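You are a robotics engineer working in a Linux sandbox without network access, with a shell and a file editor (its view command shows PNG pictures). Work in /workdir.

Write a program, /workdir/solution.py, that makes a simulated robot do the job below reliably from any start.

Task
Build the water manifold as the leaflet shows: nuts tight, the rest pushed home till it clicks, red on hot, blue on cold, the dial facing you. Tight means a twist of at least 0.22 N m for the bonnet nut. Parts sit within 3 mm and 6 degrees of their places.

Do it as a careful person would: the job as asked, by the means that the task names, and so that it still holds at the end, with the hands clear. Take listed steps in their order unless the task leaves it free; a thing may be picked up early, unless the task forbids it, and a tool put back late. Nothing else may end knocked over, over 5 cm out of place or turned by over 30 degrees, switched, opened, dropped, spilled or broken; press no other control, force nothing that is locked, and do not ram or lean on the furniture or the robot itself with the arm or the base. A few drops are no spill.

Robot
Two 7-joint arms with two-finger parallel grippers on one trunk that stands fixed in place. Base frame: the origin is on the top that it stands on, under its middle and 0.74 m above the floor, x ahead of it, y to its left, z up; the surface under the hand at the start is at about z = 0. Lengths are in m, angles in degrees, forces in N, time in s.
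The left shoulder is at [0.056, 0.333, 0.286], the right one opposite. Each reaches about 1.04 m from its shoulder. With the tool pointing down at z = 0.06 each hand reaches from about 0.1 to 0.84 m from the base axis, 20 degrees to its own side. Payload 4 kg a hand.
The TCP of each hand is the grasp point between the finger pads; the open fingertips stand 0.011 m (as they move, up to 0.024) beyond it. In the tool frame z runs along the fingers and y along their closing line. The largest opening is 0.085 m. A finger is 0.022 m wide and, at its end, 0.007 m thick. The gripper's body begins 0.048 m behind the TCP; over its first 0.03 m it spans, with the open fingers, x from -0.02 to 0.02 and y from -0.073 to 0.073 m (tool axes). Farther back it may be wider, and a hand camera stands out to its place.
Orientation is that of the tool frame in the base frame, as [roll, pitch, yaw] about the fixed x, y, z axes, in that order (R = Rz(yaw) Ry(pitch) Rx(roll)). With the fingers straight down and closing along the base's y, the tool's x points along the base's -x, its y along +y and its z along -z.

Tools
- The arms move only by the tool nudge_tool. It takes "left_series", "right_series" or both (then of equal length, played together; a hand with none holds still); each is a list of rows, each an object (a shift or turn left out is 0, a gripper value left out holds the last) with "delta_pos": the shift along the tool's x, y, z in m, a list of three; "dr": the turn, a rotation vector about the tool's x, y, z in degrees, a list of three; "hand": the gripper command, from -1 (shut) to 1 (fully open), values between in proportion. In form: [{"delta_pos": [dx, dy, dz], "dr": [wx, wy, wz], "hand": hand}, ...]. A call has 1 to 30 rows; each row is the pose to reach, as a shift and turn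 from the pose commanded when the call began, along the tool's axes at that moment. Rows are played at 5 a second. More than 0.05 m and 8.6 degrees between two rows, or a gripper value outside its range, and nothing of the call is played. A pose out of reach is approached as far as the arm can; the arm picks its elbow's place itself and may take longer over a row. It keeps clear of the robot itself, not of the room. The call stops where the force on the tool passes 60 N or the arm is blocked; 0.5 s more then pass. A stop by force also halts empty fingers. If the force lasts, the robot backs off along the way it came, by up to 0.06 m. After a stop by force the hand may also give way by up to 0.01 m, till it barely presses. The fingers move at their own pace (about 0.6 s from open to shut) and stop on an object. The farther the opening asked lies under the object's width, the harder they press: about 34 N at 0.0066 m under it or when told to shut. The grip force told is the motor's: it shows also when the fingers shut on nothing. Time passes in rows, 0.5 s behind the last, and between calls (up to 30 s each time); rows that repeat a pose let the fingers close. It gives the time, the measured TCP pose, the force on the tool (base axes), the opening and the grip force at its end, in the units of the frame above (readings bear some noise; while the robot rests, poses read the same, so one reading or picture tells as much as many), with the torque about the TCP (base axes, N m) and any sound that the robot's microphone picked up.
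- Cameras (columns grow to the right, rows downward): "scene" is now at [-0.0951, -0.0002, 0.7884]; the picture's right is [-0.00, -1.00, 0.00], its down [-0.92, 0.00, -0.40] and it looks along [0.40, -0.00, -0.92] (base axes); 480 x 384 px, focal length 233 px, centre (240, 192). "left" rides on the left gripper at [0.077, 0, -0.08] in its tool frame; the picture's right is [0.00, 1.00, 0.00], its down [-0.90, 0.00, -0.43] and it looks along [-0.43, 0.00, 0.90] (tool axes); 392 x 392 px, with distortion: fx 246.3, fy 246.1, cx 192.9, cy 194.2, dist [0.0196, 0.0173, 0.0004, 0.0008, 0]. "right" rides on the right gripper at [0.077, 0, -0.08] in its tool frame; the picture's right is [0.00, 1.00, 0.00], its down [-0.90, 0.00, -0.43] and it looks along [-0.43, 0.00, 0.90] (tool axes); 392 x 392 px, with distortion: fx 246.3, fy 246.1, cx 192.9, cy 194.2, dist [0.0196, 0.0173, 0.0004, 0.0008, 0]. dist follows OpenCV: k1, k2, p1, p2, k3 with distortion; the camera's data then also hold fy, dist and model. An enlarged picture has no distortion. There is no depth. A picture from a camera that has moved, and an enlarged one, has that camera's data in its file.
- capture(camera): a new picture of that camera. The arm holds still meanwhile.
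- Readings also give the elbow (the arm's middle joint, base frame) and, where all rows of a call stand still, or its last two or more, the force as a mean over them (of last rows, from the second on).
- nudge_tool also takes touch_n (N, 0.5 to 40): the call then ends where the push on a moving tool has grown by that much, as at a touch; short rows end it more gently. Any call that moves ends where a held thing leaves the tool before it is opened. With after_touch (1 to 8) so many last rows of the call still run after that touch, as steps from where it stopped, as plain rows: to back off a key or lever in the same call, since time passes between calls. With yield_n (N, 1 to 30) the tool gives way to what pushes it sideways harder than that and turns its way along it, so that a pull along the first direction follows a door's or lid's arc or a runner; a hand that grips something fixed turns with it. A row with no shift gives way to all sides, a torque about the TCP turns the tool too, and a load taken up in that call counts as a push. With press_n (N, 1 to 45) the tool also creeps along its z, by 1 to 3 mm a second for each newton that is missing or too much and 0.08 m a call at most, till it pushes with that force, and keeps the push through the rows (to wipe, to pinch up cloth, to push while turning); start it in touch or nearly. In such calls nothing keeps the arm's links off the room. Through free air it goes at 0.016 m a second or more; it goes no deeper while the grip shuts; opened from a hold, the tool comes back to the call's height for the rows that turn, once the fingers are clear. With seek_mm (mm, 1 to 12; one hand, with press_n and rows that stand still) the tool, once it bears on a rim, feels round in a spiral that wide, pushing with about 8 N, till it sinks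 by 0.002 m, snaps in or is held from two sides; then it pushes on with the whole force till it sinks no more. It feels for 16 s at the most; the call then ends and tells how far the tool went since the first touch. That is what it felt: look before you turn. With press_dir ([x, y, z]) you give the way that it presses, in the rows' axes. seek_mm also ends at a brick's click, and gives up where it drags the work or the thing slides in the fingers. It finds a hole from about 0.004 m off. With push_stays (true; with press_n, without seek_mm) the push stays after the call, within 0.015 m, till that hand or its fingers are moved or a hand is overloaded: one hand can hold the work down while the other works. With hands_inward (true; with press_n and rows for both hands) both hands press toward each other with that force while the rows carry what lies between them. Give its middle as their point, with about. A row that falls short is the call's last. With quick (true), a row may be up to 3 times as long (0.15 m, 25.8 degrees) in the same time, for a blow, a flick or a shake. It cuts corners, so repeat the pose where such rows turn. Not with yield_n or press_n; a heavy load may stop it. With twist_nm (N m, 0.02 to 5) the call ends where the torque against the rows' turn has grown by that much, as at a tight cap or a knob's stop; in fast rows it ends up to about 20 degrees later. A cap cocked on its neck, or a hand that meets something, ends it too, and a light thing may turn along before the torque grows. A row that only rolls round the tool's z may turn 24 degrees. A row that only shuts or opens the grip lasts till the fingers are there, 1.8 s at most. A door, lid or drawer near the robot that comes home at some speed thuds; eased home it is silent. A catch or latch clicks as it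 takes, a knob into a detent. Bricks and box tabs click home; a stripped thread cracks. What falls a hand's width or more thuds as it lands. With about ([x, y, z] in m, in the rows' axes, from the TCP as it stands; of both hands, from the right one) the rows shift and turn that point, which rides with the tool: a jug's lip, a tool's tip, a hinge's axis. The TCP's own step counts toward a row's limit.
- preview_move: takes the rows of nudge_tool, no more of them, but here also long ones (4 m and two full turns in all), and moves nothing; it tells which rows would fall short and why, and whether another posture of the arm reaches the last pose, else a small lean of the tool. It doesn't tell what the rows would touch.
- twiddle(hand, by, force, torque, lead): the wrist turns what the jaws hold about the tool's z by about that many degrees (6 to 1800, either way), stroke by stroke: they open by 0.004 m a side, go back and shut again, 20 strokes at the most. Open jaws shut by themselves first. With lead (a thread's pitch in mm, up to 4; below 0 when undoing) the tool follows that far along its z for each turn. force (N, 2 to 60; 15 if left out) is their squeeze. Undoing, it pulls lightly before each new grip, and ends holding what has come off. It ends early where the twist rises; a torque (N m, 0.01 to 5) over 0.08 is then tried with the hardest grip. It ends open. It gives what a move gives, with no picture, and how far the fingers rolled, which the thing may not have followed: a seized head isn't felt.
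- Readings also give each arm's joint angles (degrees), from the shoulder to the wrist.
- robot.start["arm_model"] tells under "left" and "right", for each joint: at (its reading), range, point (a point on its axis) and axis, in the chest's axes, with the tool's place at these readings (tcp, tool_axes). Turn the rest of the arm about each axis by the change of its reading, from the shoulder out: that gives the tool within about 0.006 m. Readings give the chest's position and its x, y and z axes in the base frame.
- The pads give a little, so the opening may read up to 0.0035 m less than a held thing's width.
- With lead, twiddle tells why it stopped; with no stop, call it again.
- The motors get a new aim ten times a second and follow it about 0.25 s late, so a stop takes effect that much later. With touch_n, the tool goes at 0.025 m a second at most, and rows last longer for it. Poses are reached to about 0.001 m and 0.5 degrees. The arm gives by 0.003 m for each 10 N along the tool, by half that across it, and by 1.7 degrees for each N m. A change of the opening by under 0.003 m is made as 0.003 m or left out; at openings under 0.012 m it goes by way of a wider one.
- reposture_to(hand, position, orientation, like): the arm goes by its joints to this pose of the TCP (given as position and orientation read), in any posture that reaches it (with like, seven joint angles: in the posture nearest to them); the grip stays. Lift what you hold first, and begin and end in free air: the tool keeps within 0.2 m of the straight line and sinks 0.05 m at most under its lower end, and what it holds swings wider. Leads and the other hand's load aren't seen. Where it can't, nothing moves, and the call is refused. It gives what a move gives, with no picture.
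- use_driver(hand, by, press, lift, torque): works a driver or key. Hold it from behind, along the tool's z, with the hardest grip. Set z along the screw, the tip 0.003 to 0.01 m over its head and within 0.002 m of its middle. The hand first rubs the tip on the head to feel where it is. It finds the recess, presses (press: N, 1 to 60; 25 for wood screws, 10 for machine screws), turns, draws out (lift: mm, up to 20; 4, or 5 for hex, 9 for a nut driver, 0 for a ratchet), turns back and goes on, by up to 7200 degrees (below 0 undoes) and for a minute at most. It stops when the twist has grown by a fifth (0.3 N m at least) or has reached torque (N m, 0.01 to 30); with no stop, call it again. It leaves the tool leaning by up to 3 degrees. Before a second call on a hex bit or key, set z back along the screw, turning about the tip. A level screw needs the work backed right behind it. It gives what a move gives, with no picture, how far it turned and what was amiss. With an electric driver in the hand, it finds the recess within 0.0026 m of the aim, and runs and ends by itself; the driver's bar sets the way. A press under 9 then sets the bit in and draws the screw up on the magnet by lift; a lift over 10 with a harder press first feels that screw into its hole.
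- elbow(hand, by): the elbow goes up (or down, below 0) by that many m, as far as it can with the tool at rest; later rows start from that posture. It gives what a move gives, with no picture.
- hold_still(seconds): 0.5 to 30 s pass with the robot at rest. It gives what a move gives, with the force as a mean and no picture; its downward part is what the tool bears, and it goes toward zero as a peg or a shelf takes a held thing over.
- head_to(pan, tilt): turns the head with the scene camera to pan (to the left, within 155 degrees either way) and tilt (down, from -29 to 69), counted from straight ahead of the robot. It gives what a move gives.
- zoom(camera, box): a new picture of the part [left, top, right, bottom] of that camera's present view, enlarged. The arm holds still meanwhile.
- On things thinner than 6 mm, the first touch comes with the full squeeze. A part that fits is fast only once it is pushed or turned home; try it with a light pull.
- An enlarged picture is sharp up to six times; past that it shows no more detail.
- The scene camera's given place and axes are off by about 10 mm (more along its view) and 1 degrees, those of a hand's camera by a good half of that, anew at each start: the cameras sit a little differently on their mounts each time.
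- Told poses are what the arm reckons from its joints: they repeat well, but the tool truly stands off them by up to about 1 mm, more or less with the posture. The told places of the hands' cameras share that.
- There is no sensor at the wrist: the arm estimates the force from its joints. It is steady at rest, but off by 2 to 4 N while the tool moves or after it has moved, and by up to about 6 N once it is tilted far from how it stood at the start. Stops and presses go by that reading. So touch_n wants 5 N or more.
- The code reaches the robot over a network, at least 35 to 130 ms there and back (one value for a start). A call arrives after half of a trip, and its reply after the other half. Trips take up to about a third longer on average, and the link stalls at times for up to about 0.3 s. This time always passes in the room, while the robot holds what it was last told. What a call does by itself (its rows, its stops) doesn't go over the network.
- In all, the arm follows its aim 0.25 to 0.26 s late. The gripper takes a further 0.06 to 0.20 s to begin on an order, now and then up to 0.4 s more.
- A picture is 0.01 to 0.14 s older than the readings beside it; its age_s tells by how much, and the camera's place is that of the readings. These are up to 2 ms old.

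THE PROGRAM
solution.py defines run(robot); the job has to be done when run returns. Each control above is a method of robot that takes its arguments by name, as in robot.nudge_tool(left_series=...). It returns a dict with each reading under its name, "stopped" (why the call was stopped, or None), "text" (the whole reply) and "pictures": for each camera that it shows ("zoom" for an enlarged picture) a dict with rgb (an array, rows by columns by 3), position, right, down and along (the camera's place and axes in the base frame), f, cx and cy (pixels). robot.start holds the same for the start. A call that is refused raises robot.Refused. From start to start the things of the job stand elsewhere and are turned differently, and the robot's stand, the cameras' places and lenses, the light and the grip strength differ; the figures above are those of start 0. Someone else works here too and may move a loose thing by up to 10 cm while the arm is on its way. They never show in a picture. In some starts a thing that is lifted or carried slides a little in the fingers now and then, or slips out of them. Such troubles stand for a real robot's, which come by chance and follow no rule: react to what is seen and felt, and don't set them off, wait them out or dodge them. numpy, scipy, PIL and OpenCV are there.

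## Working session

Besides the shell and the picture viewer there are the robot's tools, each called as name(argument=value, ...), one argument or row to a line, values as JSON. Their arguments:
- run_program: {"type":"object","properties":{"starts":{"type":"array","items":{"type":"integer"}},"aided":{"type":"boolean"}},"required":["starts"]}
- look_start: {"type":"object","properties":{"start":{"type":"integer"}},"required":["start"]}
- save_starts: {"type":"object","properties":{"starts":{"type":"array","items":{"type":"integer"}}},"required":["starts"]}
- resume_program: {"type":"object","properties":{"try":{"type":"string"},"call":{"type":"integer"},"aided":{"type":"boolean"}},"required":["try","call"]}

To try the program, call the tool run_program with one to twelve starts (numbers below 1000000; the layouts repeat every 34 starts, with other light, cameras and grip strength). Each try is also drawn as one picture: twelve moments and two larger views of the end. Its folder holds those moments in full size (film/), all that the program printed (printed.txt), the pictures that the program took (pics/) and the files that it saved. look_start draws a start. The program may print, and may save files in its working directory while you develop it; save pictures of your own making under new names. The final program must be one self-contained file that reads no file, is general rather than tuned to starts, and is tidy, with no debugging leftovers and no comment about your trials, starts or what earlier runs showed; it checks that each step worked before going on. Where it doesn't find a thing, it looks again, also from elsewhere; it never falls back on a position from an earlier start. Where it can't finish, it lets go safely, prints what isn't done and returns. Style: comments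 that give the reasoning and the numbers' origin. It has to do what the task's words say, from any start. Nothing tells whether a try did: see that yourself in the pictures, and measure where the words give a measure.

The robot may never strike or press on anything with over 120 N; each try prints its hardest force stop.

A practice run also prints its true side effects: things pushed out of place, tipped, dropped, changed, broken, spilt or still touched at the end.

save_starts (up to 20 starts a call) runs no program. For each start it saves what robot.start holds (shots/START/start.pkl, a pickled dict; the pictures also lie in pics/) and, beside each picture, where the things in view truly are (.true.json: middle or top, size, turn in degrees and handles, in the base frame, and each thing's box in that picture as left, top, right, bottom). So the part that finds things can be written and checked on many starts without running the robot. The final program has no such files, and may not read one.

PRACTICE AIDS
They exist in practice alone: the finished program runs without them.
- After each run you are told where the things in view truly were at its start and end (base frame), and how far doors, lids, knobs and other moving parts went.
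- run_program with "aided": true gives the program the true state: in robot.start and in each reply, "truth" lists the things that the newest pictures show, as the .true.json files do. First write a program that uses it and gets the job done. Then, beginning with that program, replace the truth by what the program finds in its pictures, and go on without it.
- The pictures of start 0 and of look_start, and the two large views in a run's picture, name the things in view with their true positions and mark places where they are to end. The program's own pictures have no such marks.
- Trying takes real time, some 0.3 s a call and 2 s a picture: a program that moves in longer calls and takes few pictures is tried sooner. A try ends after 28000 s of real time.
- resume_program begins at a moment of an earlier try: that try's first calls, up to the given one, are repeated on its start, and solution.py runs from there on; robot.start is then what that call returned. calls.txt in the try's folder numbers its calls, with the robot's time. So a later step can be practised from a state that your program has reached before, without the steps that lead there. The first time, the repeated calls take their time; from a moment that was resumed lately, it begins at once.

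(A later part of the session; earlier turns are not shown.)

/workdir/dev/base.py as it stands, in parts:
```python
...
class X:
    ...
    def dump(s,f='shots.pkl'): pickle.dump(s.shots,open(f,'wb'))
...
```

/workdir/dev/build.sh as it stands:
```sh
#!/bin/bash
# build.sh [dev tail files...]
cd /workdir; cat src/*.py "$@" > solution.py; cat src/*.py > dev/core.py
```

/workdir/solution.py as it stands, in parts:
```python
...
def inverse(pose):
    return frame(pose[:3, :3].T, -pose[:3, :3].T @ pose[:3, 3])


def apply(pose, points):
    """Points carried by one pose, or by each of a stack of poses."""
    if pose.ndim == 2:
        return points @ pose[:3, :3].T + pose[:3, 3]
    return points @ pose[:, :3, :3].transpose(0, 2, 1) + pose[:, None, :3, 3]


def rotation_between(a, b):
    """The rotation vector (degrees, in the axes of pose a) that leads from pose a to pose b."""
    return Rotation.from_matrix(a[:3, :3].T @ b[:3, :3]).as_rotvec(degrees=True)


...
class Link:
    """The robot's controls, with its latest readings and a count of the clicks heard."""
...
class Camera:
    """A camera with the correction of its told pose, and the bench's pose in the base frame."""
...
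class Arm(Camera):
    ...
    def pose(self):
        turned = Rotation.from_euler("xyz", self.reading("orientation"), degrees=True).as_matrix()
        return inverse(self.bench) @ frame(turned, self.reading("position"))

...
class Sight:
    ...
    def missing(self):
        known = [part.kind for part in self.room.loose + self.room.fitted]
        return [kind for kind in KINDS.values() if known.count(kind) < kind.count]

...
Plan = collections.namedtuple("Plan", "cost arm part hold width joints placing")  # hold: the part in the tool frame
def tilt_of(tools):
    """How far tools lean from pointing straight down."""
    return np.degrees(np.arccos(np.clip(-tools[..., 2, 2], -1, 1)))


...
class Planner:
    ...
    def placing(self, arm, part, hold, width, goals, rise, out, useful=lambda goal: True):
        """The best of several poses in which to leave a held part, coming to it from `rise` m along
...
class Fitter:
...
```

```bash
cd /workdir && cat src/8_fitter.py dev/mkworld.py dev/offplan.py dev/why.py dev/collect.py dev/viz.py
```

```text
# ------------------------------------------------------------------------------------------------
# The job.
# ------------------------------------------------------------------------------------------------

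TOUCH = 8            # N; the force reading wanders by up to 4 N while the arm moves
NUT_TORQUE = 0.33    # N m: half as much again as is asked; the fingers slip only at about 0.5
NUT_PITCH = 1.5      # mm; a nut runs about three turns
# Where else a part is offered to its seat if it bears on the rim: rings of six, 1.5 mm apart.
OFFSETS = [(0, 0)] + [(radius * math.cos(a + radius * 350), radius * math.sin(a + radius * 350))
                      for radius in (1.5 * MM, 3 * MM, 4.5 * MM) for a in np.radians((0, 180, 60, 240, 120, 300))]


class Fitter:
    def __init__(self, robot):
        self.room = Room(robot)
        self.sight, self.planner = Sight(self.room), Planner(self.room)
        self.held = None  # the plan under way, with the hold as last measured

    # -- Taking and carrying ---------------------------------------------------------------------

    def pick(self, plan):
        """Takes a part after a close look at it. Returns False if that look calls for a new plan."""
        room, arm, part = self.room, plan.arm, plan.part
        planned = part.pose @ inverse(plan.hold)
        room.go(arm, planned @ shift(-Z * APPROACH), plan.joints)
        rest = part.rest
        self.sight.update(self.sight.hand_picture(arm, part.centre, 0.24))
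        tool = part.pose @ inverse(plan.hold)
        cost, gap = self.planner.opening(room.obstacles(arm, but=part), tool, plan.width)
        if part not in room.loose or part.rest != rest or np.isinf(cost):
            return False
        arm.slide(tool @ shift(-Z * APPROACH), gap=gap)
        if arm.slide(tool, stride=0.005, touch_n=TOUCH) and arm.misses(tool) < 0.004:
            arm.set_gap(0)
        if abs(arm.gap - plan.width) > 3.5 * MM:  # the pads give by up to that much
            self.planner.failures.append((arm, tool))
            arm.set_gap(gap)
            arm.slide(tool @ shift(-Z * APPROACH))
            self.sight.update(self.sight.hand_picture(arm, part.centre, 0.3))
            raise Setback(f"the fingers did not get hold of a {part.kind.name}")
        room.loose.remove(part)
        self.held = plan._replace(hold=self.hold_at_rest(plan))
        arm.slide(shift(Z * LIFT) @ arm.pose, stride=0.012)
        self.check_held()
        return True

    def picture_of_held(self, arm, kind, hold):
        return self.sight.hand_picture(arm, apply(arm.pose @ hold, kind.centre), 0.1 + 2 * kind.radius)

    def hold_at_rest(self, plan):
        """How a part sits in the fingers that have just closed. While it still rests on the bench
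        its height is known, which makes one picture enough."""
        arm, part = plan.arm, plan.part
        view = self.picture_of_held(arm, part.kind, plan.hold)
        guess = Part(part.kind, arm.pose @ plan.hold if part.rest == LEANING else part.pose, part.rest)
        fit = settle([view], guess, 1.5 * MM, self.room.part_solids())
        return inverse(arm.pose) @ (fit if fit and fit.score > STILL_THERE and part.rest != LEANING else guess).pose

    def check_held(self):
        arm, part = self.held.arm, self.held.part
        if arm.gap < self.held.width - 4 * MM and arm.gap < 0.7 * self.held.width:
            self.held = None
            self.sight.suspect(arm.pose[:3, 3])
            raise Setback(f"a {part.kind.name} slipped out of the fingers")

    def measure_hold(self):
        """Looks whether the part has slid in the fingers, as it can along and about the pads.
        Returns the view."""
        self.check_held()
        arm, kind, hold = self.held.arm, self.held.part.kind, self.held.hold
        view, pose = self.picture_of_held(arm, kind, hold), arm.pose @ hold
        x, y, z = arm.pose[:3, :3].T
        turns = [y] + [pose[:3, 0]] * (not kind.round)
        _, as_before, _ = judge([view], kind, pose, freedoms((x, y, z), (), 0.05 * MM), [])
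        slid, score, _ = max((judge([view], kind, pose, freedoms((x, z), turns, doubt, doubt / MM * 2) + freedoms([y], (), 0.3 * MM), [])
                              for doubt in (1.5 * MM, 5 * MM)), key=lambda fit: fit[1])
        # One picture tells depth to about a millimetre only, so the earlier measure has the say in doubt.
        if score > as_before + 0.08 and norm(apply(slid, kind.hull) - apply(pose, kind.hull)).max() > 1.2 * MM:
            self.held = self.held._replace(hold=inverse(arm.pose) @ slid)
        return view

    def carry(self, place, rise, out):
        """Brings the held part to `rise` m short of where `place(hold)` puts it. Returns that pose
        of the part, and a view from there."""
        arm, kind = self.held.arm, self.held.part.kind
        for _ in range(3):
            hold = self.held.hold
            placing = place(hold)
            if not placing:
                raise Setback(f"the {kind.name} sits too badly in the fingers")
            self.room.go(arm, shift(out * rise) @ placing.goal @ inverse(hold), placing.joints, apply(hold, kind.hull))
            view = self.measure_hold()
            if norm(apply(self.held.hold, kind.hull) - apply(hold, kind.hull)).max() < 0.004:
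                return placing.goal, view
            arm.slide(shift(out * 0.015) @ arm.pose)
        raise Setback(f"the {kind.name} keeps sliding in the fingers")

    def let_go(self):
        arm, width = self.held.arm, self.held.width
        arm.set_gap(width + RELEASE)
        self.held = None
        arm.slide(arm.pose @ shift(-Z * APPROACH), stride=0.012)

    def put_down(self, place):
        """Sets the held part down on the bench, by touch."""
        arm, kind = self.held.arm, self.held.part.kind
        goal, view = self.carry(place, LIFT, Z)
        tool = goal @ inverse(self.held.hold)
        arm.slide(shift(Z * 0.005) @ tool, stride=0.005, touch_n=TOUCH)
        arm.slide(shift(Z * -0.001) @ tool, stride=0.001, touch_n=TOUCH)
        self.let_go()
        self.room.loose.append(resting_part(kind, goal))
        self.sight.update(self.sight.hand_picture(arm, goal[:3, 3], 0.26))

    # -- Putting in and making fast --------------------------------------------------------------

    def offer(self, arm, slot, home):
        """Slides the held part into its seat by touch. `home` is the tool's pose at the very end."""
        def at(height, offset):
            return shift(slot.pose[:3, :3] @ (*offset, height)) @ home

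        height = slot.entry + 3 * MM
        for offset in OFFSETS:
            # Rows of 1.5 mm, since the arm stops a row late: that adds no more than 6 N.
            arm.slide(at(height, offset), stride=0.004, touch_n=TOUCH)
            arm.slide(at(slot.loose - 1.5 * MM, offset), stride=0.0015, touch_n=TOUCH + 2)
            self.check_held()
            reached = (arm.pose[:3, 3] - home[:3, 3]) @ slot.out
            if reached < slot.loose + 3.5 * MM:
                return
            height = reached + 3 * MM
            arm.slide(at(height, offset))
        arm.slide(at(slot.entry + STANDOFF, (0, 0)), stride=0.005)
        raise Setback(f"{slot} did not find its seat")

    def push(self, arm, way, force):
        """Pushes on until the force has grown by so much. The arm gives 0.3 mm for each newton."""
        arm.slide(shift(way * (4 * MM + 0.45 * MM * force)) @ arm.pose, stride=0.001, touch_n=force)

    def put_in(self, slot):
        """Puts the held part into its slot. Returns whether it has clicked home."""
        room, arm, part, width = self.room, self.held.arm, self.held.part, self.held.width
        goal, view = self.carry(lambda hold: self.planner.into_slot(arm, part, hold, width, slot), slot.entry + STANDOFF, slot.out)
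        seeming = self.sight.local_shift(view, room.part_solids() + moved(arm.pose @ self.held.hold, part.kind.solids))
        clicks = room.link.clicks
        self.offer(arm, slot, shift(seeming) @ goal @ inverse(self.held.hold))
        if slot.kind.family not in ("cartridge", "nut") and room.link.clicks == clicks:
            self.push(arm, -slot.out, 20)  # the pads hold about 25 N
        self.let_go()
        return room.link.clicks > clicks

    def go_above(self, tools, gap, part):
        arm, tool, joints = self.planner.from_above(tools, gap, part)
        self.room.go(arm, shift(Z * APPROACH) @ tool, joints)
        arm.set_gap(gap)
        return arm, tool

    def press_home(self, slot, part):
        """Presses on a part's outer end with the shut fingers, harder and harder until it clicks."""
        link, end = self.room.link, apply(slot.pose, Z * (slot.kind.hull[:, 2].max() + slot.loose + 6 * MM))
        if slot.out[2] > 0.5:  # with the fingertips
            tools = [shift(end + Z * fingertip(0)) @ turn(Z, yaw) @ DOWN for yaw in range(0, 360, 15)]
        else:  # with the fingers' sides
            tools = [shift(end + slot.out * 0.011 + Z * (fingertip(0) - 0.01)) @ turn(Z, yaw) @ DOWN for yaw in (0, 180)]
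        arm, tool = self.go_above(np.array(tools), 0, part)
        clicks = link.clicks
        arm.slide(tool, stride=0.005, touch_n=TOUCH)
        arm.slide(shift(-slot.out * 0.012) @ tool, stride=0.001, touch_n=TOUCH)
        for force in (34, 44):  # such parts take 6 to 30 N
            if link.clicks == clicks:
                self.push(arm, -slot.out, force)
        arm.slide(tool)
        arm.slide(shift(Z * APPROACH) @ tool)
        if link.clicks == clicks:
            raise Setback(f"{slot} did not click")

    def tighten(self, slot, part):
        """Screws a nut down until the wrist feels the torque."""
        grip = slot.pose[:3, 3] + Z * (slot.loose + 3 * MM + fingertip(0.037))
        arm, tool = self.go_above(np.array([shift(grip) @ turn(Z, yaw) @ DOWN for yaw in range(0, 360, 15)]), 0.052, part)
        turned, tight = 0, False
        if arm.slide(tool, stride=0.005, touch_n=TOUCH):
            while not tight and turned < 2200:  # twice what the thread has
                text = self.room.link.call("twiddle", hand=arm.name, by=720, lead=NUT_PITCH, torque=NUT_TORQUE, force=20)["text"]
                rolled = abs(float(re.search(r"fingers rolled: *(-?[\d.]+)", text)[1]))
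                tight, turned = "rose to the torque" in text, turned + max(rolled, 200)
        arm.slide(shift(Z * APPROACH) @ arm.pose, stride=0.012)
        if not tight:
            raise Setback(f"{slot} did not come tight")

    def inspect(self, arm, slot, part):
        """How far a part is from home as a hand camera sees it, or None if it isn't there."""
        view = self.sight.hand_picture(arm, part.centre, 0.2)
        ways = freedoms([slot.out], (), 3 * MM) + freedoms(slot.pose[:3, :2].T, (), 0.3 * MM) + freedoms((), [Z] * (not slot.kind.round), 0, 8)
        pose, score, share_seen = judge([view], slot.kind, slot.pose, ways, self.room.part_solids(but=part))
        return pose, score, share_seen

    def fit(self, plan, slot):
        """Takes a held part through to the end."""
        clicked = self.put_in(slot)
        part = Part(slot.kind, slot.pose)
        self.room.fitted.append(part)
        self.inspect(plan.arm, slot, part)
        if slot.kind.family == "nut":
            self.tighten(slot, part)
        elif slot.kind.family != "cartridge" and not clicked:
            self.press_home(slot, part)

    def recover(self):
        """After a setback: whatever is still in the fingers goes back on the bench."""
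        if self.held:
            self.check_held()
            arm, part, width = self.held.arm, self.held.part, self.held.width
            spots = self.planner.free_spots(part, arm.pose[:3, 3])
            self.put_down(lambda hold: self.planner.onto_bench(arm, part, hold, width, spots))

    def do_step(self, slots):
        """Fills the slots of one step. Those that are still open remain in the list."""
        for _ in range(6 * len(slots) + 6):
            if not slots:
                return
            try:
                self.recover()
                self.sight.take_stock()
                plan, slot = self.planner.next_move(slots)
                if not self.pick(plan):
                    continue
                if slot:
                    self.fit(plan, slot)
                    slots.remove(slot)
                else:
                    goals = plan.placing.goal[None]
                    self.put_down(lambda hold: self.planner.placing(plan.arm, plan.part, hold, plan.width, goals, LIFT, Z))
            except Setback as setback:
                print(f"Setback: {setback}.")

    def build(self):
        self.sight.calibrate()
        steps = leaflet_steps()
        for slots in steps:
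            self.do_step(slots)
            if slots:
                break
        for arm in self.room.arms:
            self.room.park(arm)
        return [slot for slots in steps for slot in slots]


def run(robot):
    undone = Fitter(robot).build()
    print(f"Not done: {', '.join(map(str, undone))}." if undone else "The manifold is built.")
import sys; sys.path.insert(0,"/workdir/dev")
from viz import *
from multiprocessing import Pool
class Fake:
    Refused=Exception
    def __init__(s,start): s.start=start
def load(n):
    D=pickle.load(open(f'/workdir/data/{n}.pkl','rb')); F=Fitter(Fake(D['start'])); room=F.room
    room.head.bench=D['head']
    for a,b in zip(room.arms,D['bench']): a.bench=b
    p=D['start']['pictures']['scene']; room.leaflet=moved(match_leaflet(View(p,inverse(D['head'])@camera_pose(p),colour_cast(p['rgb']),[]))[1],LEAFLET)
    return D,F
def one(n):
    cv2.setNumThreads(1); t=time.time()
    D,F=load(n)
    for tag in ('survey','close','cal'):
        for d in D['views']:
            if d['tag']==tag and F.sight.missing(): F.sight.update(View(d['pic'],d['camera'],d['cast'],d['blockers']))
        print(n,tag,len(F.room.loose),[k.name for k in F.sight.missing()],round(time.time()-t),flush=True)
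    pickle.dump([(p.kind.name,p.pose,p.rest,p.score) for p in F.room.loose],open(f'/workdir/data/world{n}.p','wb'))
if __name__=='__main__':
    with Pool(2) as P: P.map(one,[int(a) for a in sys.argv[1:]] or [0,1,2,4,5,8,10,12,14,15,16],1)
import sys; sys.path.insert(0,"/workdir/dev")
from mkworld import *
def one(n):
    cv2.setNumThreads(1); D,F=load(n); room=F.room; out=[]; T=time.time()
    room.loose=[Part(KINDS[k],p,r,s) for k,p,r,s in pickle.load(open(f'/workdir/data/world{n}.p','rb'))]
    for slots in leaflet_steps():
        row=[]
        for _ in range(10):
            if not any(p.kind is s.kind for p in room.loose for s in slots): break
            t=time.time()
            try: plan,slot=F.planner.next_move(slots)
            except Setback as e:
                row.append(f"FAIL({time.time()-t:.0f}s) {[(p.rest,p.centre.round(3).tolist(),p.pose[:2,2].round(2).tolist()) for p in room.loose if p.kind.family==slots[0].kind.family]}"); break
            tool=plan.part.pose@inverse(plan.hold); room.loose.remove(plan.part)
            row.append(f"{'' if slot else 'STAGE '}{plan.arm.name[0]}{plan.cost:.1f} t{tilt_of(tool):.0f}/{tilt_of(plan.placing.goal@inverse(plan.hold)):.0f} {time.time()-t:.0f}s")
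            if slot: slots.remove(slot); room.fitted.append(Part(slot.kind,slot.pose))
            else: room.loose.append(resting_part(plan.part.kind,plan.placing.goal))
        if row: out.append(f"{plan.part.kind.family[:4] if 'FAIL' not in row[0] else slots[0].kind.family}: "+', '.join(row))
    print(n,f'{time.time()-T:.0f}s',' | '.join(out),flush=True)
if __name__=='__main__':
    with Pool(2) as P: P.map(one,[int(a) for a in sys.argv[1:]] or [0,1,2,4,5,8,10,12,14,15,16],1)
import sys; sys.path.insert(0,"/workdir/dev")
from mkworld import *
def why(F,part,top=4):
    room=F.room; G=list(grasps(part)); tools=np.array([g.tool for g in G]); rows=[]
    for arm in room.arms:
        j,c=room.best_postures(arm,tools@shift(-Z*APPROACH),tools,shift(Z*LIFT)@tools); sol=room.obstacles(arm,part)
        print(' ',arm.name,'postures',np.isfinite(c).sum(),'of',len(c))
        for k in np.flatnonzero(np.isfinite(c)):
            g=G[k]; T=np.array([g.tool@shift(-Z*APPROACH*s) for s in (0,.15,.35,.65,1)]+[shift(Z*LIFT*s)@g.tool for s in (.2,.5,1)])
            r=room.hand_room(T,g.width+0.005,sol); rows.append((r.min(),arm,g,T[r.argmin()],r.argmin(),c[k],sol))
    for r,arm,g,T,i,c,sol in sorted(rows,key=lambda r:-r[0])[:top]:
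        P,need=hand_cloud(round(g.width/MM+5)); d=np.array([distance([s],apply(T,P))-need for s in sol]); si,pi=np.unravel_index(d.argmin(),d.shape)
        print(f'  {arm.name} room {r*1000:.1f} stage {i} cost {c:.1f} toolz {g.tool[:3,2].round(2)} hand pt {(P[pi]*1000).round()} need {need[pi]*1000:.0f} solid {(sol[si][0][:3,3]*1000).round()} {(sol[si][1]*1000).round()}')
if __name__=='__main__':
  for n,c,step in ((1,(-0.136,-0.202),3),(4,(-0.137,0.204),3),(4,(-0.137,0.247),3),(8,(0.083,0.13),4)):
    D,F=load(n); room=F.room; S=leaflet_steps(); room.fitted=[Part(s.kind,s.pose) for st in S[:step] for s in st]; done={p.kind for p in room.fitted}
    room.loose=[Part(KINDS[k],p,r,s) for k,p,r,s in pickle.load(open(f'/workdir/data/world{n}.p','rb')) if KINDS[k] not in done]
    part=min(room.loose,key=lambda p:norm(p.centre[:2]-c)); print(n,part.kind.name,part.centre,[apply(inverse(a.bench),a.shoulder).round(3) for a in room.arms],inverse(room.arms[0].bench)[:3,3],room.link.readings['head pan, tilt']); why(F,part)

import pickle, time
np.set_printoptions(precision=4,suppress=True,linewidth=200)
def run(robot):
    t0=time.time()
    room=Room(robot); sight=Sight(room); truth={}; store=[]
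    call=room.link.call
    def logged(control,**kw):
        c=room.link.readings['clock']; r=call(control,**kw)
        for t in r.get('truth') or []: truth[(t['name'],tuple(np.round(t['centre'],2)))]=t
        if control=='zoom': logged.pic=r['pictures']['zoom']
        return r
    room.link.call=logged
    snap=Camera.snapshot
    def snapshot(self,*a):
        v=snap(self,*a); store.append((self,logged.pic,v.blockers,snapshot.tag)); return v
    snapshot.tag='cal'
    Camera.snapshot=snapshot
    sight.find_bench(); print(room.head.bench[:3,3])
    for a in room.arms: room.park(a)
    print('head',sight.calibrate_head(),room.head.bench[:3,3])
    for a in room.arms:
        a.bench=levelled(room.head.bench)
        v,res=sight.calibrate_hand(a)
        print(a.name,len(v),round(res,2),a.bench[:3,3],rotation_between(np.eye(4),a.bench),a.correction[:3,3]*1000,rotation_between(np.eye(4),a.correction))
    for a in room.arms: room.park(a)
    snapshot.tag='survey'
    for x in (-0.21,0.12):
        for y in (-0.37,0,0.37): sight.head_picture(np.array([x,y,0]),0.52)
    snapshot.tag='close'
    rng=np.random.default_rng(int(room.head.lens['f']*10))
    T=[t for t in truth.values()]; rng.shuffle(T)
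    T.sort(key=lambda t:('gauge' not in t['name'])+0.5*('arrester' not in t['name'])*(rng.random()<0.8))
    for a,ts in zip(room.arms,(T[0:10:2],T[1:10:2])):
        for t in ts:
            p=apply(inverse(a.bench),np.array(t['centre']))
            tools,joints,cost=room.viewpoints(a,p,0.21,list(itertools.product(range(0,360,30),(-30,0,30))))
            cost+=rng.random(len(cost))*1.5
            if np.isinf(cost.min()): continue
            try: room.go(a,tools[cost.argmin()],joints[cost.argmin()])
            except Setback as e: print(e); continue
            sight.hand_picture(a,p,0.24)
    out=[dict(cam=c.name,pic=p,camera=inverse(c.bench)@camera_pose(p)@c.correction,cast=c.cast,blockers=b,tag=g) for c,p,b,g in store[2:]]
    pickle.dump(dict(views=out,truth=list(truth.values()),bench=[a.bench for a in room.arms],head=room.head.bench,start={k:v for k,v in robot.start.items()}),open('data.pkl','wb'))
    print('real',time.time()-t0,len(truth))
import sys; sys.path.insert(0,'/workdir/dev')
import numpy as np, cv2, pickle, time
from core import *
np.set_printoptions(precision=4,suppress=True,linewidth=200)
def overlay(rgb,view,items,scale=2,crop=None,blockers=()):
    im=cv2.resize(np.asarray(rgb),None,fx=scale,fy=scale,interpolation=cv2.INTER_CUBIC)
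    for model,pose in items:
        m=EdgeMatch(view,model,pose,blockers)
        for u in m.pixels: cv2.circle(im,tuple(int(round(v)) for v in ((u+.5)*scale-.5)),1,(0,255,0),-1)
    return im
def stack(rows,f='/tmp/a.png'):
    R=[]
    for r in rows:
        h=max(i.shape[0] for i in r); R.append(np.hstack([np.pad(i,((0,h-i.shape[0]),(0,4),(0,0))) for i in r]))
    w=max(i.shape[1] for i in R); cv2.imwrite(f,np.vstack([np.pad(i,((0,4),(0,w-i.shape[1]),(0,0))) for i in R])[:,:,::-1])
def tiles(ims,cols,f='/tmp/a.png'): stack([ims[i:i+cols] for i in range(0,len(ims),cols)],f)
PAL=np.array([(255,0,0),(0,60,255),(255,130,30),(255,255,0),(0,0,0),(0,0,0),(0,130,90),(0,0,0),(0,0,0)],np.float32)
def matmap(v): return np.clip(v.materials@PAL,0,255).astype(np.uint8)
def big(im,k): return cv2.resize(im,None,fx=k,fy=k,interpolation=cv2.INTER_NEAREST)
```

View /workdir/start0/pics/000_scene.png

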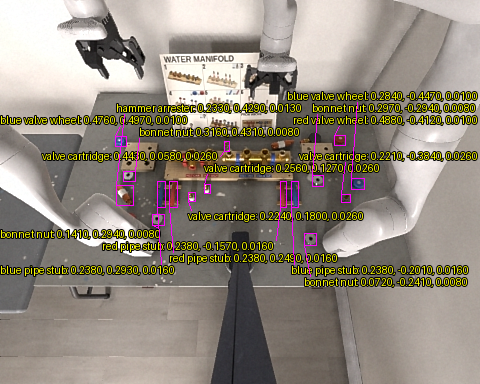

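```bash
cd /workdir && cat > dev/log.py <<'EOF'


# ---- dev logging tail ----
import pickle, time, traceback
np.set_printoptions(precision=1, suppress=True, linewidth=220)
_LOG = open('log.txt', 'w'); _S = dict(F=None, n=0, depth=0, t0=time.time(), views=[], truth={})
def L(*a):
    F = _S['F']; c = F.room.link.readings['clock'] if F else 0
    print(f"{_S['n']:4d} {c:6.0f} {time.time()-_S['t0']:5.0f} " + '  ' * _S['depth'], *a, file=_LOG, flush=True)
_print = print
def print(*a, **k):
    _print(*a, **k)
    if 'file' not in k: L('PRINT', *a)
def _d(x):
    if isinstance(x, Part): return f"<{x.kind.name} {x.rest} {x.centre*1000} s{x.score:.2f}>"
    if isinstance(x, Slot): return f"<{x.kind.family}@{x.pose[1,3]*1000:.0f}>"
    if isinstance(x, Arm): return x.name
    if isinstance(x, Plan): return f"Plan({x.cost:.1f} {x.arm.name} {_d(x.part)} w{x.width*1000:.0f} tilt {tilt_of(x.part.pose@inverse(x.hold)):.0f}/{tilt_of(x.placing.goal@inverse(x.hold)):.0f})"
    if isinstance(x, np.ndarray) and x.shape == (4, 4): return f"[{x[:3,3]*1000} z{np.round(x[:3,2],2).tolist()}]"
    if isinstance(x, np.ndarray) and x.shape == (3,): return f"{x*1000}"
    if isinstance(x, np.ndarray): return f"arr{x.shape}"
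    if isinstance(x, (tuple, list)): return '(' + ', '.join(_d(v) for v in x[:6]) + ')' if len(x) < 7 else f'list{len(x)}'
    if isinstance(x, float): return f"{x:.4g}"
    if isinstance(x, View): return 'view'
    if callable(x): return 'fn'
    return str(x)[:60]
def _wrap(cls, name, after=None):
    if not hasattr(cls, name): return
    f = getattr(cls, name)
    def g(self, *a, **k):
        L(f"{name}", *map(_d, a)); _S['depth'] += 1
        try: r = f(self, *a, **k)
        except Setback as e:
            _S['depth'] -= 1; L(f"!{name}: {e}"); raise
        _S['depth'] -= 1
        if r is not None or after: L(f"={name}", _d(r) if r is not None else '', after(self) if after else '')
        return r
    setattr(cls, name, g)
_call = Link.call
def _logged(self, control, **k):
    r = _call(self, control, **k); _S['n'] += 1
    if control == 'zoom': _S['pic'] = r['pictures']['zoom']
    for t in r.get('truth') or []: _S['truth'].setdefault(_S['n'], []).append(t)
    F = _S['F']
    heard = [l for l in r['text'].splitlines() if l.startswith(('heard', 'stopped', 'fingers rolled'))]
    if control in ('nudge_tool', 'twiddle') or heard:
        side = k.get('hand') or ('left' if 'left_series' in k else 'right'); arm = F.room.arms[side == 'right']
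        rows = k.get(side + '_series', [])
        L(f". {control[:5]} {side[0]} n{len(rows)} {({a:b for a,b in k.items() if 'series' not in a and a in ('touch_n','press_n','by','seek_mm','twist_nm')}) or ''} p{arm.pose[:3,3]*1000} gap {arm.gap*1000:.1f} f{arm.force}", *heard)
    return r
Link.call = _logged
_snap = Camera.snapshot
def _snapshot(self, *a):
    v = _snap(self, *a); v.number = _S['n']; F = _S['F']
    import sys as _sys
    fr = _sys._getframe(); names = []
    while fr: names.append(fr.f_code.co_name); fr = fr.f_back
    names = [n for n in names if n not in ('g', '_snapshot', 'aim', 'picture', 'hand_picture', 'head_picture', 'picture_of_held')]
    held = getattr(F, 'held', None)
    _S['views'].append(dict(n=_S['n'], tag=names[0], cam=self.name, pic=_S['pic'], camera=v.camera, cast=self.cast, blockers=v.blockers,
                            tool=self.pose if isinstance(self, Arm) else None, gap=self.gap if isinstance(self, Arm) else None,
                            held=held and (held.part.kind.name, held.hold), loose=[(p.kind.name, p.pose, p.rest, p.score) for p in F.room.loose],
                            fitted=[(p.kind.name, p.pose) for p in F.room.fitted], leaflet=F.room.leaflet))
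    L('. view', self.name, names[0]); return v
Camera.snapshot = _snapshot
_judge = judge
def judge(views, kind, pose, ways, others):
    r = _judge(views, kind, pose, ways, others)
    import sys as _sys
    who = _sys._getframe(1).f_code.co_name; who2 = _sys._getframe(2).f_code.co_name
    if who != 'settle' or who2 == 'hold_at_rest':
        L(f"judge {who} {kind.name} moved {(apply(r[0],kind.centre)-apply(pose,kind.centre))*1000} turned {rotation_between(pose,r[0])} score {r[1]:.2f} seen {r[2]:.2f}")
    return r
for _n in [n for n, v in vars(Fitter).items() if callable(v) and not n.startswith('_') and n not in ('check_held', 'picture_of_held', 'recover')]: _wrap(Fitter, _n)
for _n in ('calibrate', 'survey', 'look_closer', 'take_stock'): _wrap(Sight, _n, lambda s: f"missing {[k.name for k in s.missing()]}")
_wrap(Sight, 'local_shift'); _wrap(Planner, 'next_move'); _wrap(Room, 'travel')
_init = Fitter.__init__
def _finit(self, robot):
    _init(self, robot); _S['F'] = self
Fitter.__init__ = _finit
_run = run
def run(robot):
    try: _run(robot)
    except Exception:
        L(traceback.format_exc()); _print(traceback.format_exc()[-900:])
    F = _S['F']
    pickle.dump(dict(views=_S['views'], truth=_S['truth'], bench=[a.bench for a in F.room.arms], head=F.room.head.bench,
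                     correction=[a.correction for a in F.room.arms], start=dict(robot.start)), open('views.pkl', 'wb'))
    _print(f"calls {_S['n']} clock {F.room.link.readings['clock']:.0f} real {time.time()-_S['t0']:.0f}")
EOF
dev/build.sh dev/log.py && python -c "import ast;ast.parse(open('solution.py').read())"; df -h /workdir | tail -1; du -sh runs
```

```text
/dev/vda        252G  2.0G   80G   3% /
375M	runs
```

run_program(
  starts=[0],
  aided=true,
)

```text
start 0: the program ran to its end; ended at 546 s after 194 calls; force stops 0; side effects: none; picture: runs/018_start0/film.png
truly, at the start (base frame, m): valve cartridge middle [0.256, 0.127, 0.026], turned -137.0 degrees; valve cartridge middle [0.224, 0.18, 0.026], turned -85.0 degrees; valve cartridge middle [0.221, -0.384, 0.026], turned -142.0 degrees; valve cartridge middle [0.443, 0.058, 0.026], turned -55.0 degrees; bonnet nut middle [0.141, 0.294, 0.008], turned 175.0 degrees; red pipe stub middle [0.238, -0.157, 0.016], turned -90.0 degrees; bonnet nut middle [0.316, 0.431, 0.008], turned -137.0 degrees; red valve wheel middle [0.488, -0.412, 0.01], turned 21.0 degrees; red pipe stub middle [0.238, 0.249, 0.016], turned -90.0 degrees; bonnet nut middle [0.297, -0.294, 0.008], turned 116.0 degrees; blue valve wheel middle [0.476, 0.497, 0.01], turned -123.0 degrees; blue pipe stub middle [0.238, -0.201, 0.016], turned -90.0 degrees; bonnet nut middle [0.072, -0.241, 0.008], turned -100.0 degrees; blue valve wheel middle [0.284, -0.447, 0.01], turned -48.0 degrees; blue pipe stub middle [0.238, 0.293, 0.016], turned -90.0 degrees; hammer arrester middle [0.233, 0.429, 0.013], turned -47.0 degrees
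truly, at the end (base frame, m): valve cartridge middle [0.256, 0.127, 0.026], turned -137.0 degrees; valve cartridge middle [0.221, -0.384, 0.026], turned -142.0 degrees; valve cartridge middle [0.443, 0.058, 0.026], turned -55.0 degrees; bonnet nut middle [0.141, 0.294, 0.008], turned 175.0 degrees; red pipe stub middle [0.238, -0.157, 0.016], turned -90.0 degrees; bonnet nut middle [0.316, 0.431, 0.008], turned -137.0 degrees; red valve wheel middle [0.488, -0.412, 0.01], turned 21.0 degrees; red pipe stub middle [0.238, 0.249, 0.016], turned -90.0 degrees; bonnet nut middle [0.297, -0.294, 0.008], turned 116.0 degrees; blue valve wheel middle [0.476, 0.497, 0.01], turned -123.0 degrees; blue pipe stub middle [0.238, -0.201, 0.016], turned -90.0 degrees; bonnet nut middle [0.072, -0.241, 0.008], turned -100.0 degrees; blue valve wheel middle [0.284, -0.447, 0.01], turned -48.0 degrees; blue pipe stub middle [0.238, 0.293, 0.016], turned -90.0 degrees; hammer arrester middle [0.233, 0.429, 0.013], turned -47.0 degrees; hammer arrester middle [0.462, -0.172, 0.013], turned 16.0 degrees
ch is left out: no free route for the left arm.
A view of the bench is left out: no free route for the left arm.
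A view of the bench is left out: no free route for the left arm.
A view of the bench is left out: no free route for the left arm.
A view of the bench is left out: no free route for the left arm.
A view of the bench is left out: no free route for the left arm.
A view of the bench is left out: no free route for the left arm.
A view of the bench is left out: no free route for the left arm.
Setback: no free route for the left arm.
Setback: no free route for the left arm.
Setback: no free route for the left arm.
Setback: no free route for the left arm.
Setback: no free route for the left arm.
Setback: no free route for the left arm.
Setback: no free route for the left arm.
Setback: no free route for the left arm.
Setback: no free route for the left arm.
Setback: no free route for the left arm.
Setback: no free route for the left arm.
Setback: no free route for the left arm.
Setback: no free route for the left arm.
Setback: no free route for the left arm.
Setback: no free route for the left arm.
Setback: no free route for the left arm.
Setback: no free route for the left arm.
Setback: no free route for the left arm.
Setback: no free route for the left arm.
Setback: no free route for the left arm.
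Setback: no free route for the left arm.
Setback: no free route for the left arm.
Setback: no free route for the left arm.
Setback: no free route for the left arm.
Setback: no free route for the left arm.
Setback: no free route for the left arm.
Setback: no free route for the left arm.
Setback: no free route for the left arm.
Setback: no free route for the left arm.
Traceback (most recent call last):
  File "solution.py", line 2118, in run
    try: _run(robot)
         ~~~~^^^^^^^
  File "solution.py", line 2034, in run
    undone = Fitter(robot).build()
  File "solution.py", line 2067, in g
    try: r = f(self, *a, **k)
             ~^^^^^^^^^^^^^^^
  File "solution.py", line 2029, in build
    self.room.park(arm)
    ~~~~~~~~~~~~~~^^^^^
  File "solution.py", line 1314, in park
    self.travel(arm, arm.forward(joints)[2], joints)
    ~~~~~~~~~~~^^^^^^^^^^^^^^^^^^^^^^^^^^^^^^^^^^^^^
  File "solution.py", line 2067, in g
    try: r = f(self, *a, **k)
             ~^^^^^^^^^^^^^^^
  File "solution.py", line 1301, in travel
    raise Setback(f"no free route for the {arm.name} arm")
<run_path>.Setback: no free route for the left arm

calls 194 clock 546 real 382
```

```bash
cd /workdir && head -230 runs/018_start0/log.txt | cut -c1-230
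```

```text
   0      0     0  build
   0      0     0    calibrate
   1      0     1      . view scene find_bench
   2      0     3      . view scene find_leaflet
   2      0     4      travel left [[  -9.2  291.2 1150.8] z[0.85, 0.0, 0.53]] arr(7,)
   4      8     6      travel right [[  -7.7 -368.8 1150.8] z[0.85, 0.0, 0.53]] arr(7,)
   6     17     8      . view scene calibrate_head
   7     17     9      . view scene find_leaflet
   7     17     9      travel left [[-59.   80.1 203.9] z[0.0, 0.0, -1.0]] arr(7,) arr(0, 3)
  10     23    11      . view left calibrate_hand
  10     23    12      travel left [[-124.6  -79.9  172.1] z[0.42, 0.0, -0.91]] arr(7,) arr(0, 3)
  12     28    13      . view left calibrate_hand
  12     28    13      travel left [[-33.5 -36.6 203.9] z[0.0, 0.0, -1.0]] arr(7,) arr(0, 3)
  14     31    15      . view left calibrate_hand
  14     31    15      travel left [[-24.7  80.7 208.4] z[0.25, -0.04, -0.97]] arr(7,) arr(0, 3)
  16     37    17      . view left calibrate_hand
  16     37    17      travel left [[-19.9 139.  203.9] z[0.0, 0.0, -1.0]] arr(7,) arr(0, 3)
  18     42    19      . view left calibrate_hand
  18     42    20      travel left [[ -17.6  284.3 1151.1] z[0.85, 0.0, 0.53]] arr(7,)
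  20     48    21      travel right [[-59.1 -80.1 204.9] z[0.0, 0.0, -1.0]] arr(7,) arr(0, 3)
  23     53    23      . view right calibrate_hand
  23     53    24      travel right [[-125.1   79.9  172.9] z[0.42, 0.0, -0.91]] arr(7,) arr(0, 3)
  25     57    25      . view right calibrate_hand
  25     57    25      travel right [[-33.4  36.7 204.9] z[0.0, 0.0, -1.0]] arr(7,) arr(0, 3)
  27     59    27      . view right calibrate_hand
  27     59    27      travel right [[-24.9 -80.8 209.4] z[0.25, 0.04, -0.97]] arr(7,) arr(0, 3)
  29     66    29      . view right calibrate_hand
  29     66    29      travel right [[ -19.9 -139.1  204.9] z[0.0, 0.0, -1.0]] arr(7,) arr(0, 3)
  31     71    31      . view right calibrate_hand
  31     71    32    =calibrate  missing ['valve cartridge', 'bonnet nut', 'red valve wheel', 'blue valve wheel', 'red pipe stub', 'blue pipe stub', 'hammer arrester', 'pressure gauge']
  31     71    32    do_step (<cartridge@135>, <cartridge@68>, <cartridge@-68>, <cartridge@-135>)
  31     71    32      take_stock
  31     71    32        survey
  31     71    32          travel right [[ -17.4 -376.  1150.7] z[0.85, -0.0, 0.53]] arr(7,)
  34     77    34          . view scene survey
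  35     77    39          . view scene survey
  36     77    43          . view scene survey
  37     77    46          . view scene survey
  38     77    48          . view scene survey
  39     77    51          . view scene survey
  39     77    58        =survey  missing ['red valve wheel']
  39     77    58        look_closer
  39     77    58          travel left [[-94.4 468.3 117.6] z[-0.64, 0.0, -0.77]] arr(7,) arr(0, 3)
  42    105    63          . view left look_closer
  42    105    63        =look_closer  missing ['red valve wheel']
  42    105    63        look_closer
  42    105    63          travel left [[ -17.6  284.3 1151.1] z[0.85, 0.0, 0.53]] arr(7,)
  44    111    65          travel right [[-139.3 -427.   110.3] z[-0.56, -0.32, -0.77]] arr(7,) arr(0, 3)
  47    118    67          . view right look_closer
  47    118    67        =look_closer  missing ['red valve wheel']
  47    118    67        look_closer
  47    118    68          travel right [[-479.  -238.5  158.8] z[0.22, -0.13, -0.97]] arr(7,) arr(0, 3)
  47    118    69          !travel: no free route for the right arm
  47    118    69        !look_closer: no free route for the right arm
  47    118    69        PRINT A view of the bench is left out: no free route for the right arm.
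  47    118    69        look_closer
  47    118    69          travel right [[ -17.4 -376.  1150.7] z[0.85, -0.0, 0.53]] arr(7,)
  49    126    71          travel left [[-483.3  131.7  165. ] z[0.26, 0.0, -0.97]] arr(7,) arr(0, 3)
  55    143    77          . view left look_closer
  55    143    77        =look_closer  missing ['red valve wheel']
  55    143    77        look_closer
  55    143    78          travel left [[ -17.6  284.3 1151.1] z[0.85, 0.0, 0.53]] arr(7,)
  60    169    85          travel right [[-541.7 -155.4  110.3] z[0.64, 0.0, -0.77]] arr(7,) arr(0, 3)
  65    181    90          . view right look_closer
  65    181    90        =look_closer  missing ['red valve wheel']
  65    181    90        look_closer
  65    181    90          travel right [[ -17.4 -376.  1150.7] z[0.85, -0.0, 0.53]] arr(7,)
  69    193    94          travel left [[205.9 348.6 117.6] z[0.56, -0.32, -0.77]] arr(7,) arr(0, 3)
  73    205    98          . view left look_closer
  73    205    98        =look_closer  missing ['red valve wheel']
  73    205    98        look_closer
  73    205    98          travel left [[-519.1 -326.4  117.6] z[0.56, -0.32, -0.77]] arr(7,) arr(0, 3)
  73    205   100          !travel: no free route for the left arm
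  73    205   100        !look_closer: no free route for the left arm
  73    205   100        PRINT A view of the bench is left out: no free route for the left arm.
  73    205   100        look_closer
  73    205   100          travel left [[ -17.6  284.3 1151.1] z[0.85, 0.0, 0.53]] arr(7,)
  76    215   103          travel right [[-211.4   -4.2  158.8] z[-0.22, -0.13, -0.97]] arr(7,) arr(0, 3)
  79    223   106          . view right look_closer
  79    223   106        =look_closer  missing ['red valve wheel']
  79    223   106        look_closer
  79    223   106          travel right [[ 256.3 -346.   110.3] z[0.32, 0.56, -0.77]] arr(7,) arr(0, 3)
  84    232   110          . view right look_closer
  84    232   110        =look_closer  missing ['red valve wheel']
  84    232   110        look_closer
  84    232   110          travel right [[ -17.4 -376.  1150.7] z[0.85, -0.0, 0.53]] arr(7,)
  87    239   112          travel left [[-519.1  348.6  117.6] z[0.56, -0.32, -0.77]] arr(7,) arr(0, 3)
  91    248   115          . view left look_closer
  91    248   116        =look_closer  missing ['red valve wheel']
  91    248   116        look_closer
  91    248   116          travel left [[230.9 573.6 117.6] z[0.56, -0.32, -0.77]] arr(7,) arr(0, 3)
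  96    258   119          . view left look_closer
  96    258   119        =look_closer  missing ['red valve wheel']
  96    258   119        look_closer
  96    258   120          travel left [[ -17.6  284.3 1151.1] z[0.85, 0.0, 0.53]] arr(7,)
  98    264   121          travel right [[-473.6 -445.8  158.8] z[0.22, 0.13, -0.97]] arr(7,) arr(0, 3)
  98    264   122          !travel: no free route for the right arm
  98    264   122        !look_closer: no free route for the right arm
  98    264   122        PRINT A view of the bench is left out: no free route for the right arm.
  98    264   122        look_closer
  98    264   123          travel right [[ -14.3 -477.   110.3] z[-0.56, -0.32, -0.77]] arr(7,) arr(0, 3)
 102    274   126          . view right look_closer
 102    274   126        =look_closer  missing ['red valve wheel']
 102    274   126        look_closer
 102    274   127          travel right [[ -17.4 -376.  1150.7] z[0.85, -0.0, 0.53]] arr(7,)
 105    281   129          travel left [[-167.   695.8  117.6] z[0.32, -0.56, -0.77]] arr(7,) arr(0, 3)
 108    286   131          . view left look_closer
 108    286   131        =look_closer  missing ['red valve wheel']
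 108    286   131        look_closer
 108    286   132          travel left [[ -17.6  284.3 1151.1] z[0.85, 0.0, 0.53]] arr(7,)
 110    293   134          travel right [[-526.  -336.3  110.3] z[0.56, -0.32, -0.77]] arr(7,) arr(0, 3)
 115    305   140          . view right look_closer
 115    305   140        =look_closer  missing ['red valve wheel']
 115    305   140        look_closer
 115    305   140          travel right [[ 108.7 -429.   110.3] z[-0.32, -0.56, -0.77]] arr(7,) arr(0, 3)
 115    305   142          !travel: no free route for the right arm
 115    305   142        !look_closer: no free route for the right arm
 115    305   142        PRINT A view of the bench is left out: no free route for the right arm.
 115    305   142        look_closer
 115    305   142        =look_closer  missing ['red valve wheel']
 115    305   142        look_closer
 115    305   142          travel right [[ 247.  -434.3  110.3] z[0.32, -0.56, -0.77]] arr(7,) arr(0, 3)
 115    305   144          !travel: no free route for the right arm
 115    305   144        !look_closer: no free route for the right arm
 115    305   144        PRINT A view of the bench is left out: no free route for the right arm.
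 115    305   144        look_closer
 115    305   144          travel right [[ -17.4 -376.  1150.7] z[0.85, -0.0, 0.53]] arr(7,)
 119    322   150          travel left [[-259.2  562.   117.6] z[-0.56, -0.32, -0.77]] arr(7,) arr(0, 3)
 122    329   153          . view left look_closer
 122    329   153        =look_closer  missing ['red valve wheel']
 122    329   153        look_closer
 122    329   153          travel left [[-140.9  226.4  117.6] z[-0.56, 0.32, -0.77]] arr(7,) arr(0, 3)
 125    335   156          . view left look_closer
 125    335   158        =look_closer  missing ['red valve wheel']
 125    335   158        look_closer
 125    335   158          travel left [[ -17.6  284.3 1151.1] z[0.85, 0.0, 0.53]] arr(7,)
 127    343   160          travel right [[  81.5 -476.   158.8] z[-0.13, -0.22, -0.97]] arr(7,) arr(0, 3)
 130    352   164          . view right look_closer
 130    352   164        =look_closer  missing ['red valve wheel']
 130    352   164        look_closer
 130    352   164        =look_closer  missing ['red valve wheel']
 130    352   164        look_closer
 130    352   165          travel right [[ 199.  -486.3  110.3] z[0.56, -0.32, -0.77]] arr(7,) arr(0, 3)
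 135    362   168          . view right look_closer
 135    362   168        =look_closer  missing ['red valve wheel']
 135    362   168        look_closer
 135    362   169          travel right [[ -17.4 -376.  1150.7] z[0.85, -0.0, 0.53]] arr(7,)
 138    371   172          travel left [[-550.8  -87.   117.6] z[0.56, 0.32, -0.77]] arr(7,) arr(0, 3)
 138    371   174          !travel: no free route for the left arm
 138    371   174        !look_closer: no free route for the left arm
 138    371   174        PRINT A view of the bench is left out: no free route for the left arm.
 138    371   174        look_closer
 138    371   174        =look_closer  missing ['red valve wheel']
 138    371   174        look_closer
 138    371   174          travel right [[ 146.6 -361.5  179.9] z[0.09, 0.15, -0.98]] arr(7,) arr(0, 3)
 142    379   177          . view right look_closer
 142    379   178        =look_closer  missing ['red valve wheel']
 142    379   178        look_closer
 142    379   178          travel right [[ -17.4 -376.  1150.7] z[0.85, -0.0, 0.53]] arr(7,)
 145    385   180          travel left [[-508.3  -18.3  165. ] z[0.26, 0.0, -0.97]] arr(7,) arr(0, 3)
 145    385   182          !travel: no free route for the left arm
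 145    385   182        !look_closer: no free route for the left arm
 145    385   182        PRINT A view of the bench is left out: no free route for the left arm.
 145    385   182        look_closer
 145    385   182          travel left [[178.3 478.8 165. ] z[-0.13, 0.22, -0.97]] arr(7,) arr(0, 3)
 148    393   185          . view left look_closer
 148    393   186        =look_closer  missing ['red valve wheel']
 148    393   186        look_closer
 148    393   186          travel left [[ -17.6  284.3 1151.1] z[0.85, 0.0, 0.53]] arr(7,)
 150    399   188          travel right [[-166.3 -279.   110.3] z[-0.32, -0.56, -0.77]] arr(7,) arr(0, 3)
 153    404   190          . view right look_closer
 153    404   191        =look_closer  missing ['red valve wheel']
 153    404   191        look_closer
 153    404   191          travel right [[ -17.4 -376.  1150.7] z[0.85, -0.0, 0.53]] arr(7,)
 155    411   193          travel left [[103.8 -52.7 183.7] z[0.15, 0.09, -0.98]] arr(7,) arr(0, 3)
 157    420   197          . view left look_closer
 157    420   204        =look_closer  missing ['red valve wheel']
 157    420   204      =take_stock  missing ['red valve wheel']
 157    420   204      next_move (<cartridge@135>, <cartridge@68>, <cartridge@-68>, <cartridge@-135>)
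 157    420   204      =next_move (Plan(0.0 right <valve cartridge upright [-150.9  134.4   26. ] s0.85> w14 tilt 0/0), <cartridge@135>) 
 157    420   204      pick Plan(0.0 right <valve cartridge upright [-150.9  134.4   26. ] s0.85> w14 tilt 0/0)
 157    420   204        travel left [[ -17.6  284.3 1151.1] z[0.85, 0.0, 0.53]] arr(7,)
 158    433   208        travel right [[-150.9  134.4  124.5] z[0.0, 0.0, -1.0]] arr(7,) arr(0, 3)
 161    438   210        . view right pick
 162    440   212        . nudge r n3  p[-150.   134.6  123.9] gap 30.4 f[ 0.8 -1.7  0.3]
 163    444   213        . nudge r n16 {'touch_n': 8} p[-150.4  134.3   54.8] gap 30.4 f[ 0.2 -0.4 -0.5]
 164    445   213        . nudge r n2  p[-150.4  134.5   54.9] gap 14.0 f[ 0.   0.3 -1.1]
 164    445   213        hold_at_rest Plan(0.0 right <valve cartridge upright [-150.7  134.5   26. ] s0.92> w14 tilt 0/0)
 165    445   214          . view right hold_at_rest
 165    445   214          judge settle valve cartridge moved [0.1 0.1 0. ] turned [0. 0. 0.] score 0.90 seen 0.87
 165    445   214        =hold_at_rest [[ 0.   0.4 54.9] z[0.0, -0.01, -1.0]] 
 166    447   215        . nudge r n8  p[-151.3  134.2  125.2] gap 14.0 f[ 0.4 -0.1 -1.4]
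 166    447   215      =pick True 
 166    447   215      fit Plan(0.0 right <valve cartridge upright [-150.7  134.5   26. ] s0.92> w14 tilt 0/0) <cartridge@135>
 166    447   215        put_in <cartridge@135>
 166    447   215          carry fn 0.035 [   0.    0. 1000.]
 166    447   215            travel right [[ -0.2 134.6 151.9] z[-0.0, 0.01, -1.0]] arr(7,) arr(96, 3)
 168    456   219            measure_hold
 169    456   219              . view right measure_hold
 169    456   220              judge measure_hold valve cartridge moved [-0.  0. -0.] turned [0. 0. 0.] score 0.65 seen 0.87
 169    456   220              judge <genexpr> valve cartridge moved [-0.3  0.6 -0.9] turned [ 0. -1.  0.] score 0.68 seen 0.88
 169    456   220              judge <genexpr> valve cartridge moved [-1.   0.3 -2.1] turned [ 0.  -0.1  0. ] score 0.71 seen 0.88
 169    456   220            =measure_hold view 
 169    456   220          =carry ([[  0.  134.7  62. ] z[0.0, 0.0, 1.0]], view) 
 169    456   220          local_shift view list42
 169    456   220          =local_shift [-0.1  0.4  0.1] 
 169    456   220          offer right <cartridge@135> [[ -0.3 135.  117. ] z[-0.0, 0.01, -1.0]]
 170    458   221            . nudge r n5 {'touch_n': 8} p[ -0.1 134.9 142.7] gap 14.0 f[-0.2 -0.5 -0.7]
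 171    463   223            . nudge r n21 {'touch_n': 10} p[ -0.5 135.1 117.1] gap 14.0 f[ 0.6 -1.1  0.4]
 171    463   223          let_go
 172    464   224            . nudge r n2  p[ -0.6 134.9 116.1] gap 23.4 f[ 0.5 -0.5 -1.4]
 173    466   225            . nudge r n8  p[ -1.1 134.6 185.5] gap 23.4 f[ 0.9 -1.1 -1.1]
 173    466   225        =put_in False 
 173    466   225        inspect right <cartridge@135> <valve cartridge leaning [  0.  134.7  88. ] s1.00>
 174    466   225          . view right inspect
 174    466   225          judge inspect valve cartridge moved [-0.3  0.7 -0.6] turned [0. 0. 0.] score 0.86 seen 0.73
 174    466   225        =inspect ([[ -0.3 135.4  61.4] z[0.0, 0.0, 1.0]], 0.8638149, 0.7344) 
 174    466   225      take_stock
 174    466   225        survey
 174    466   225          travel right [[ -17.4 -376.  1150.7] z[0.85, -0.0, 0.53]] arr(7,)
 176    471   227          . view scene survey
 177    471   230          . view scene survey
 178    471   233          . view scene survey
 179    471   235          . view scene survey
 180    471   238          . view scene survey
 181    471   242          . view scene survey
 181    471   247        =survey  missing ['red valve wheel']
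 181    471   247        look_closer
 181    471   248        =look_closer  missing ['red valve wheel']
 181    471   248        look_closer
```

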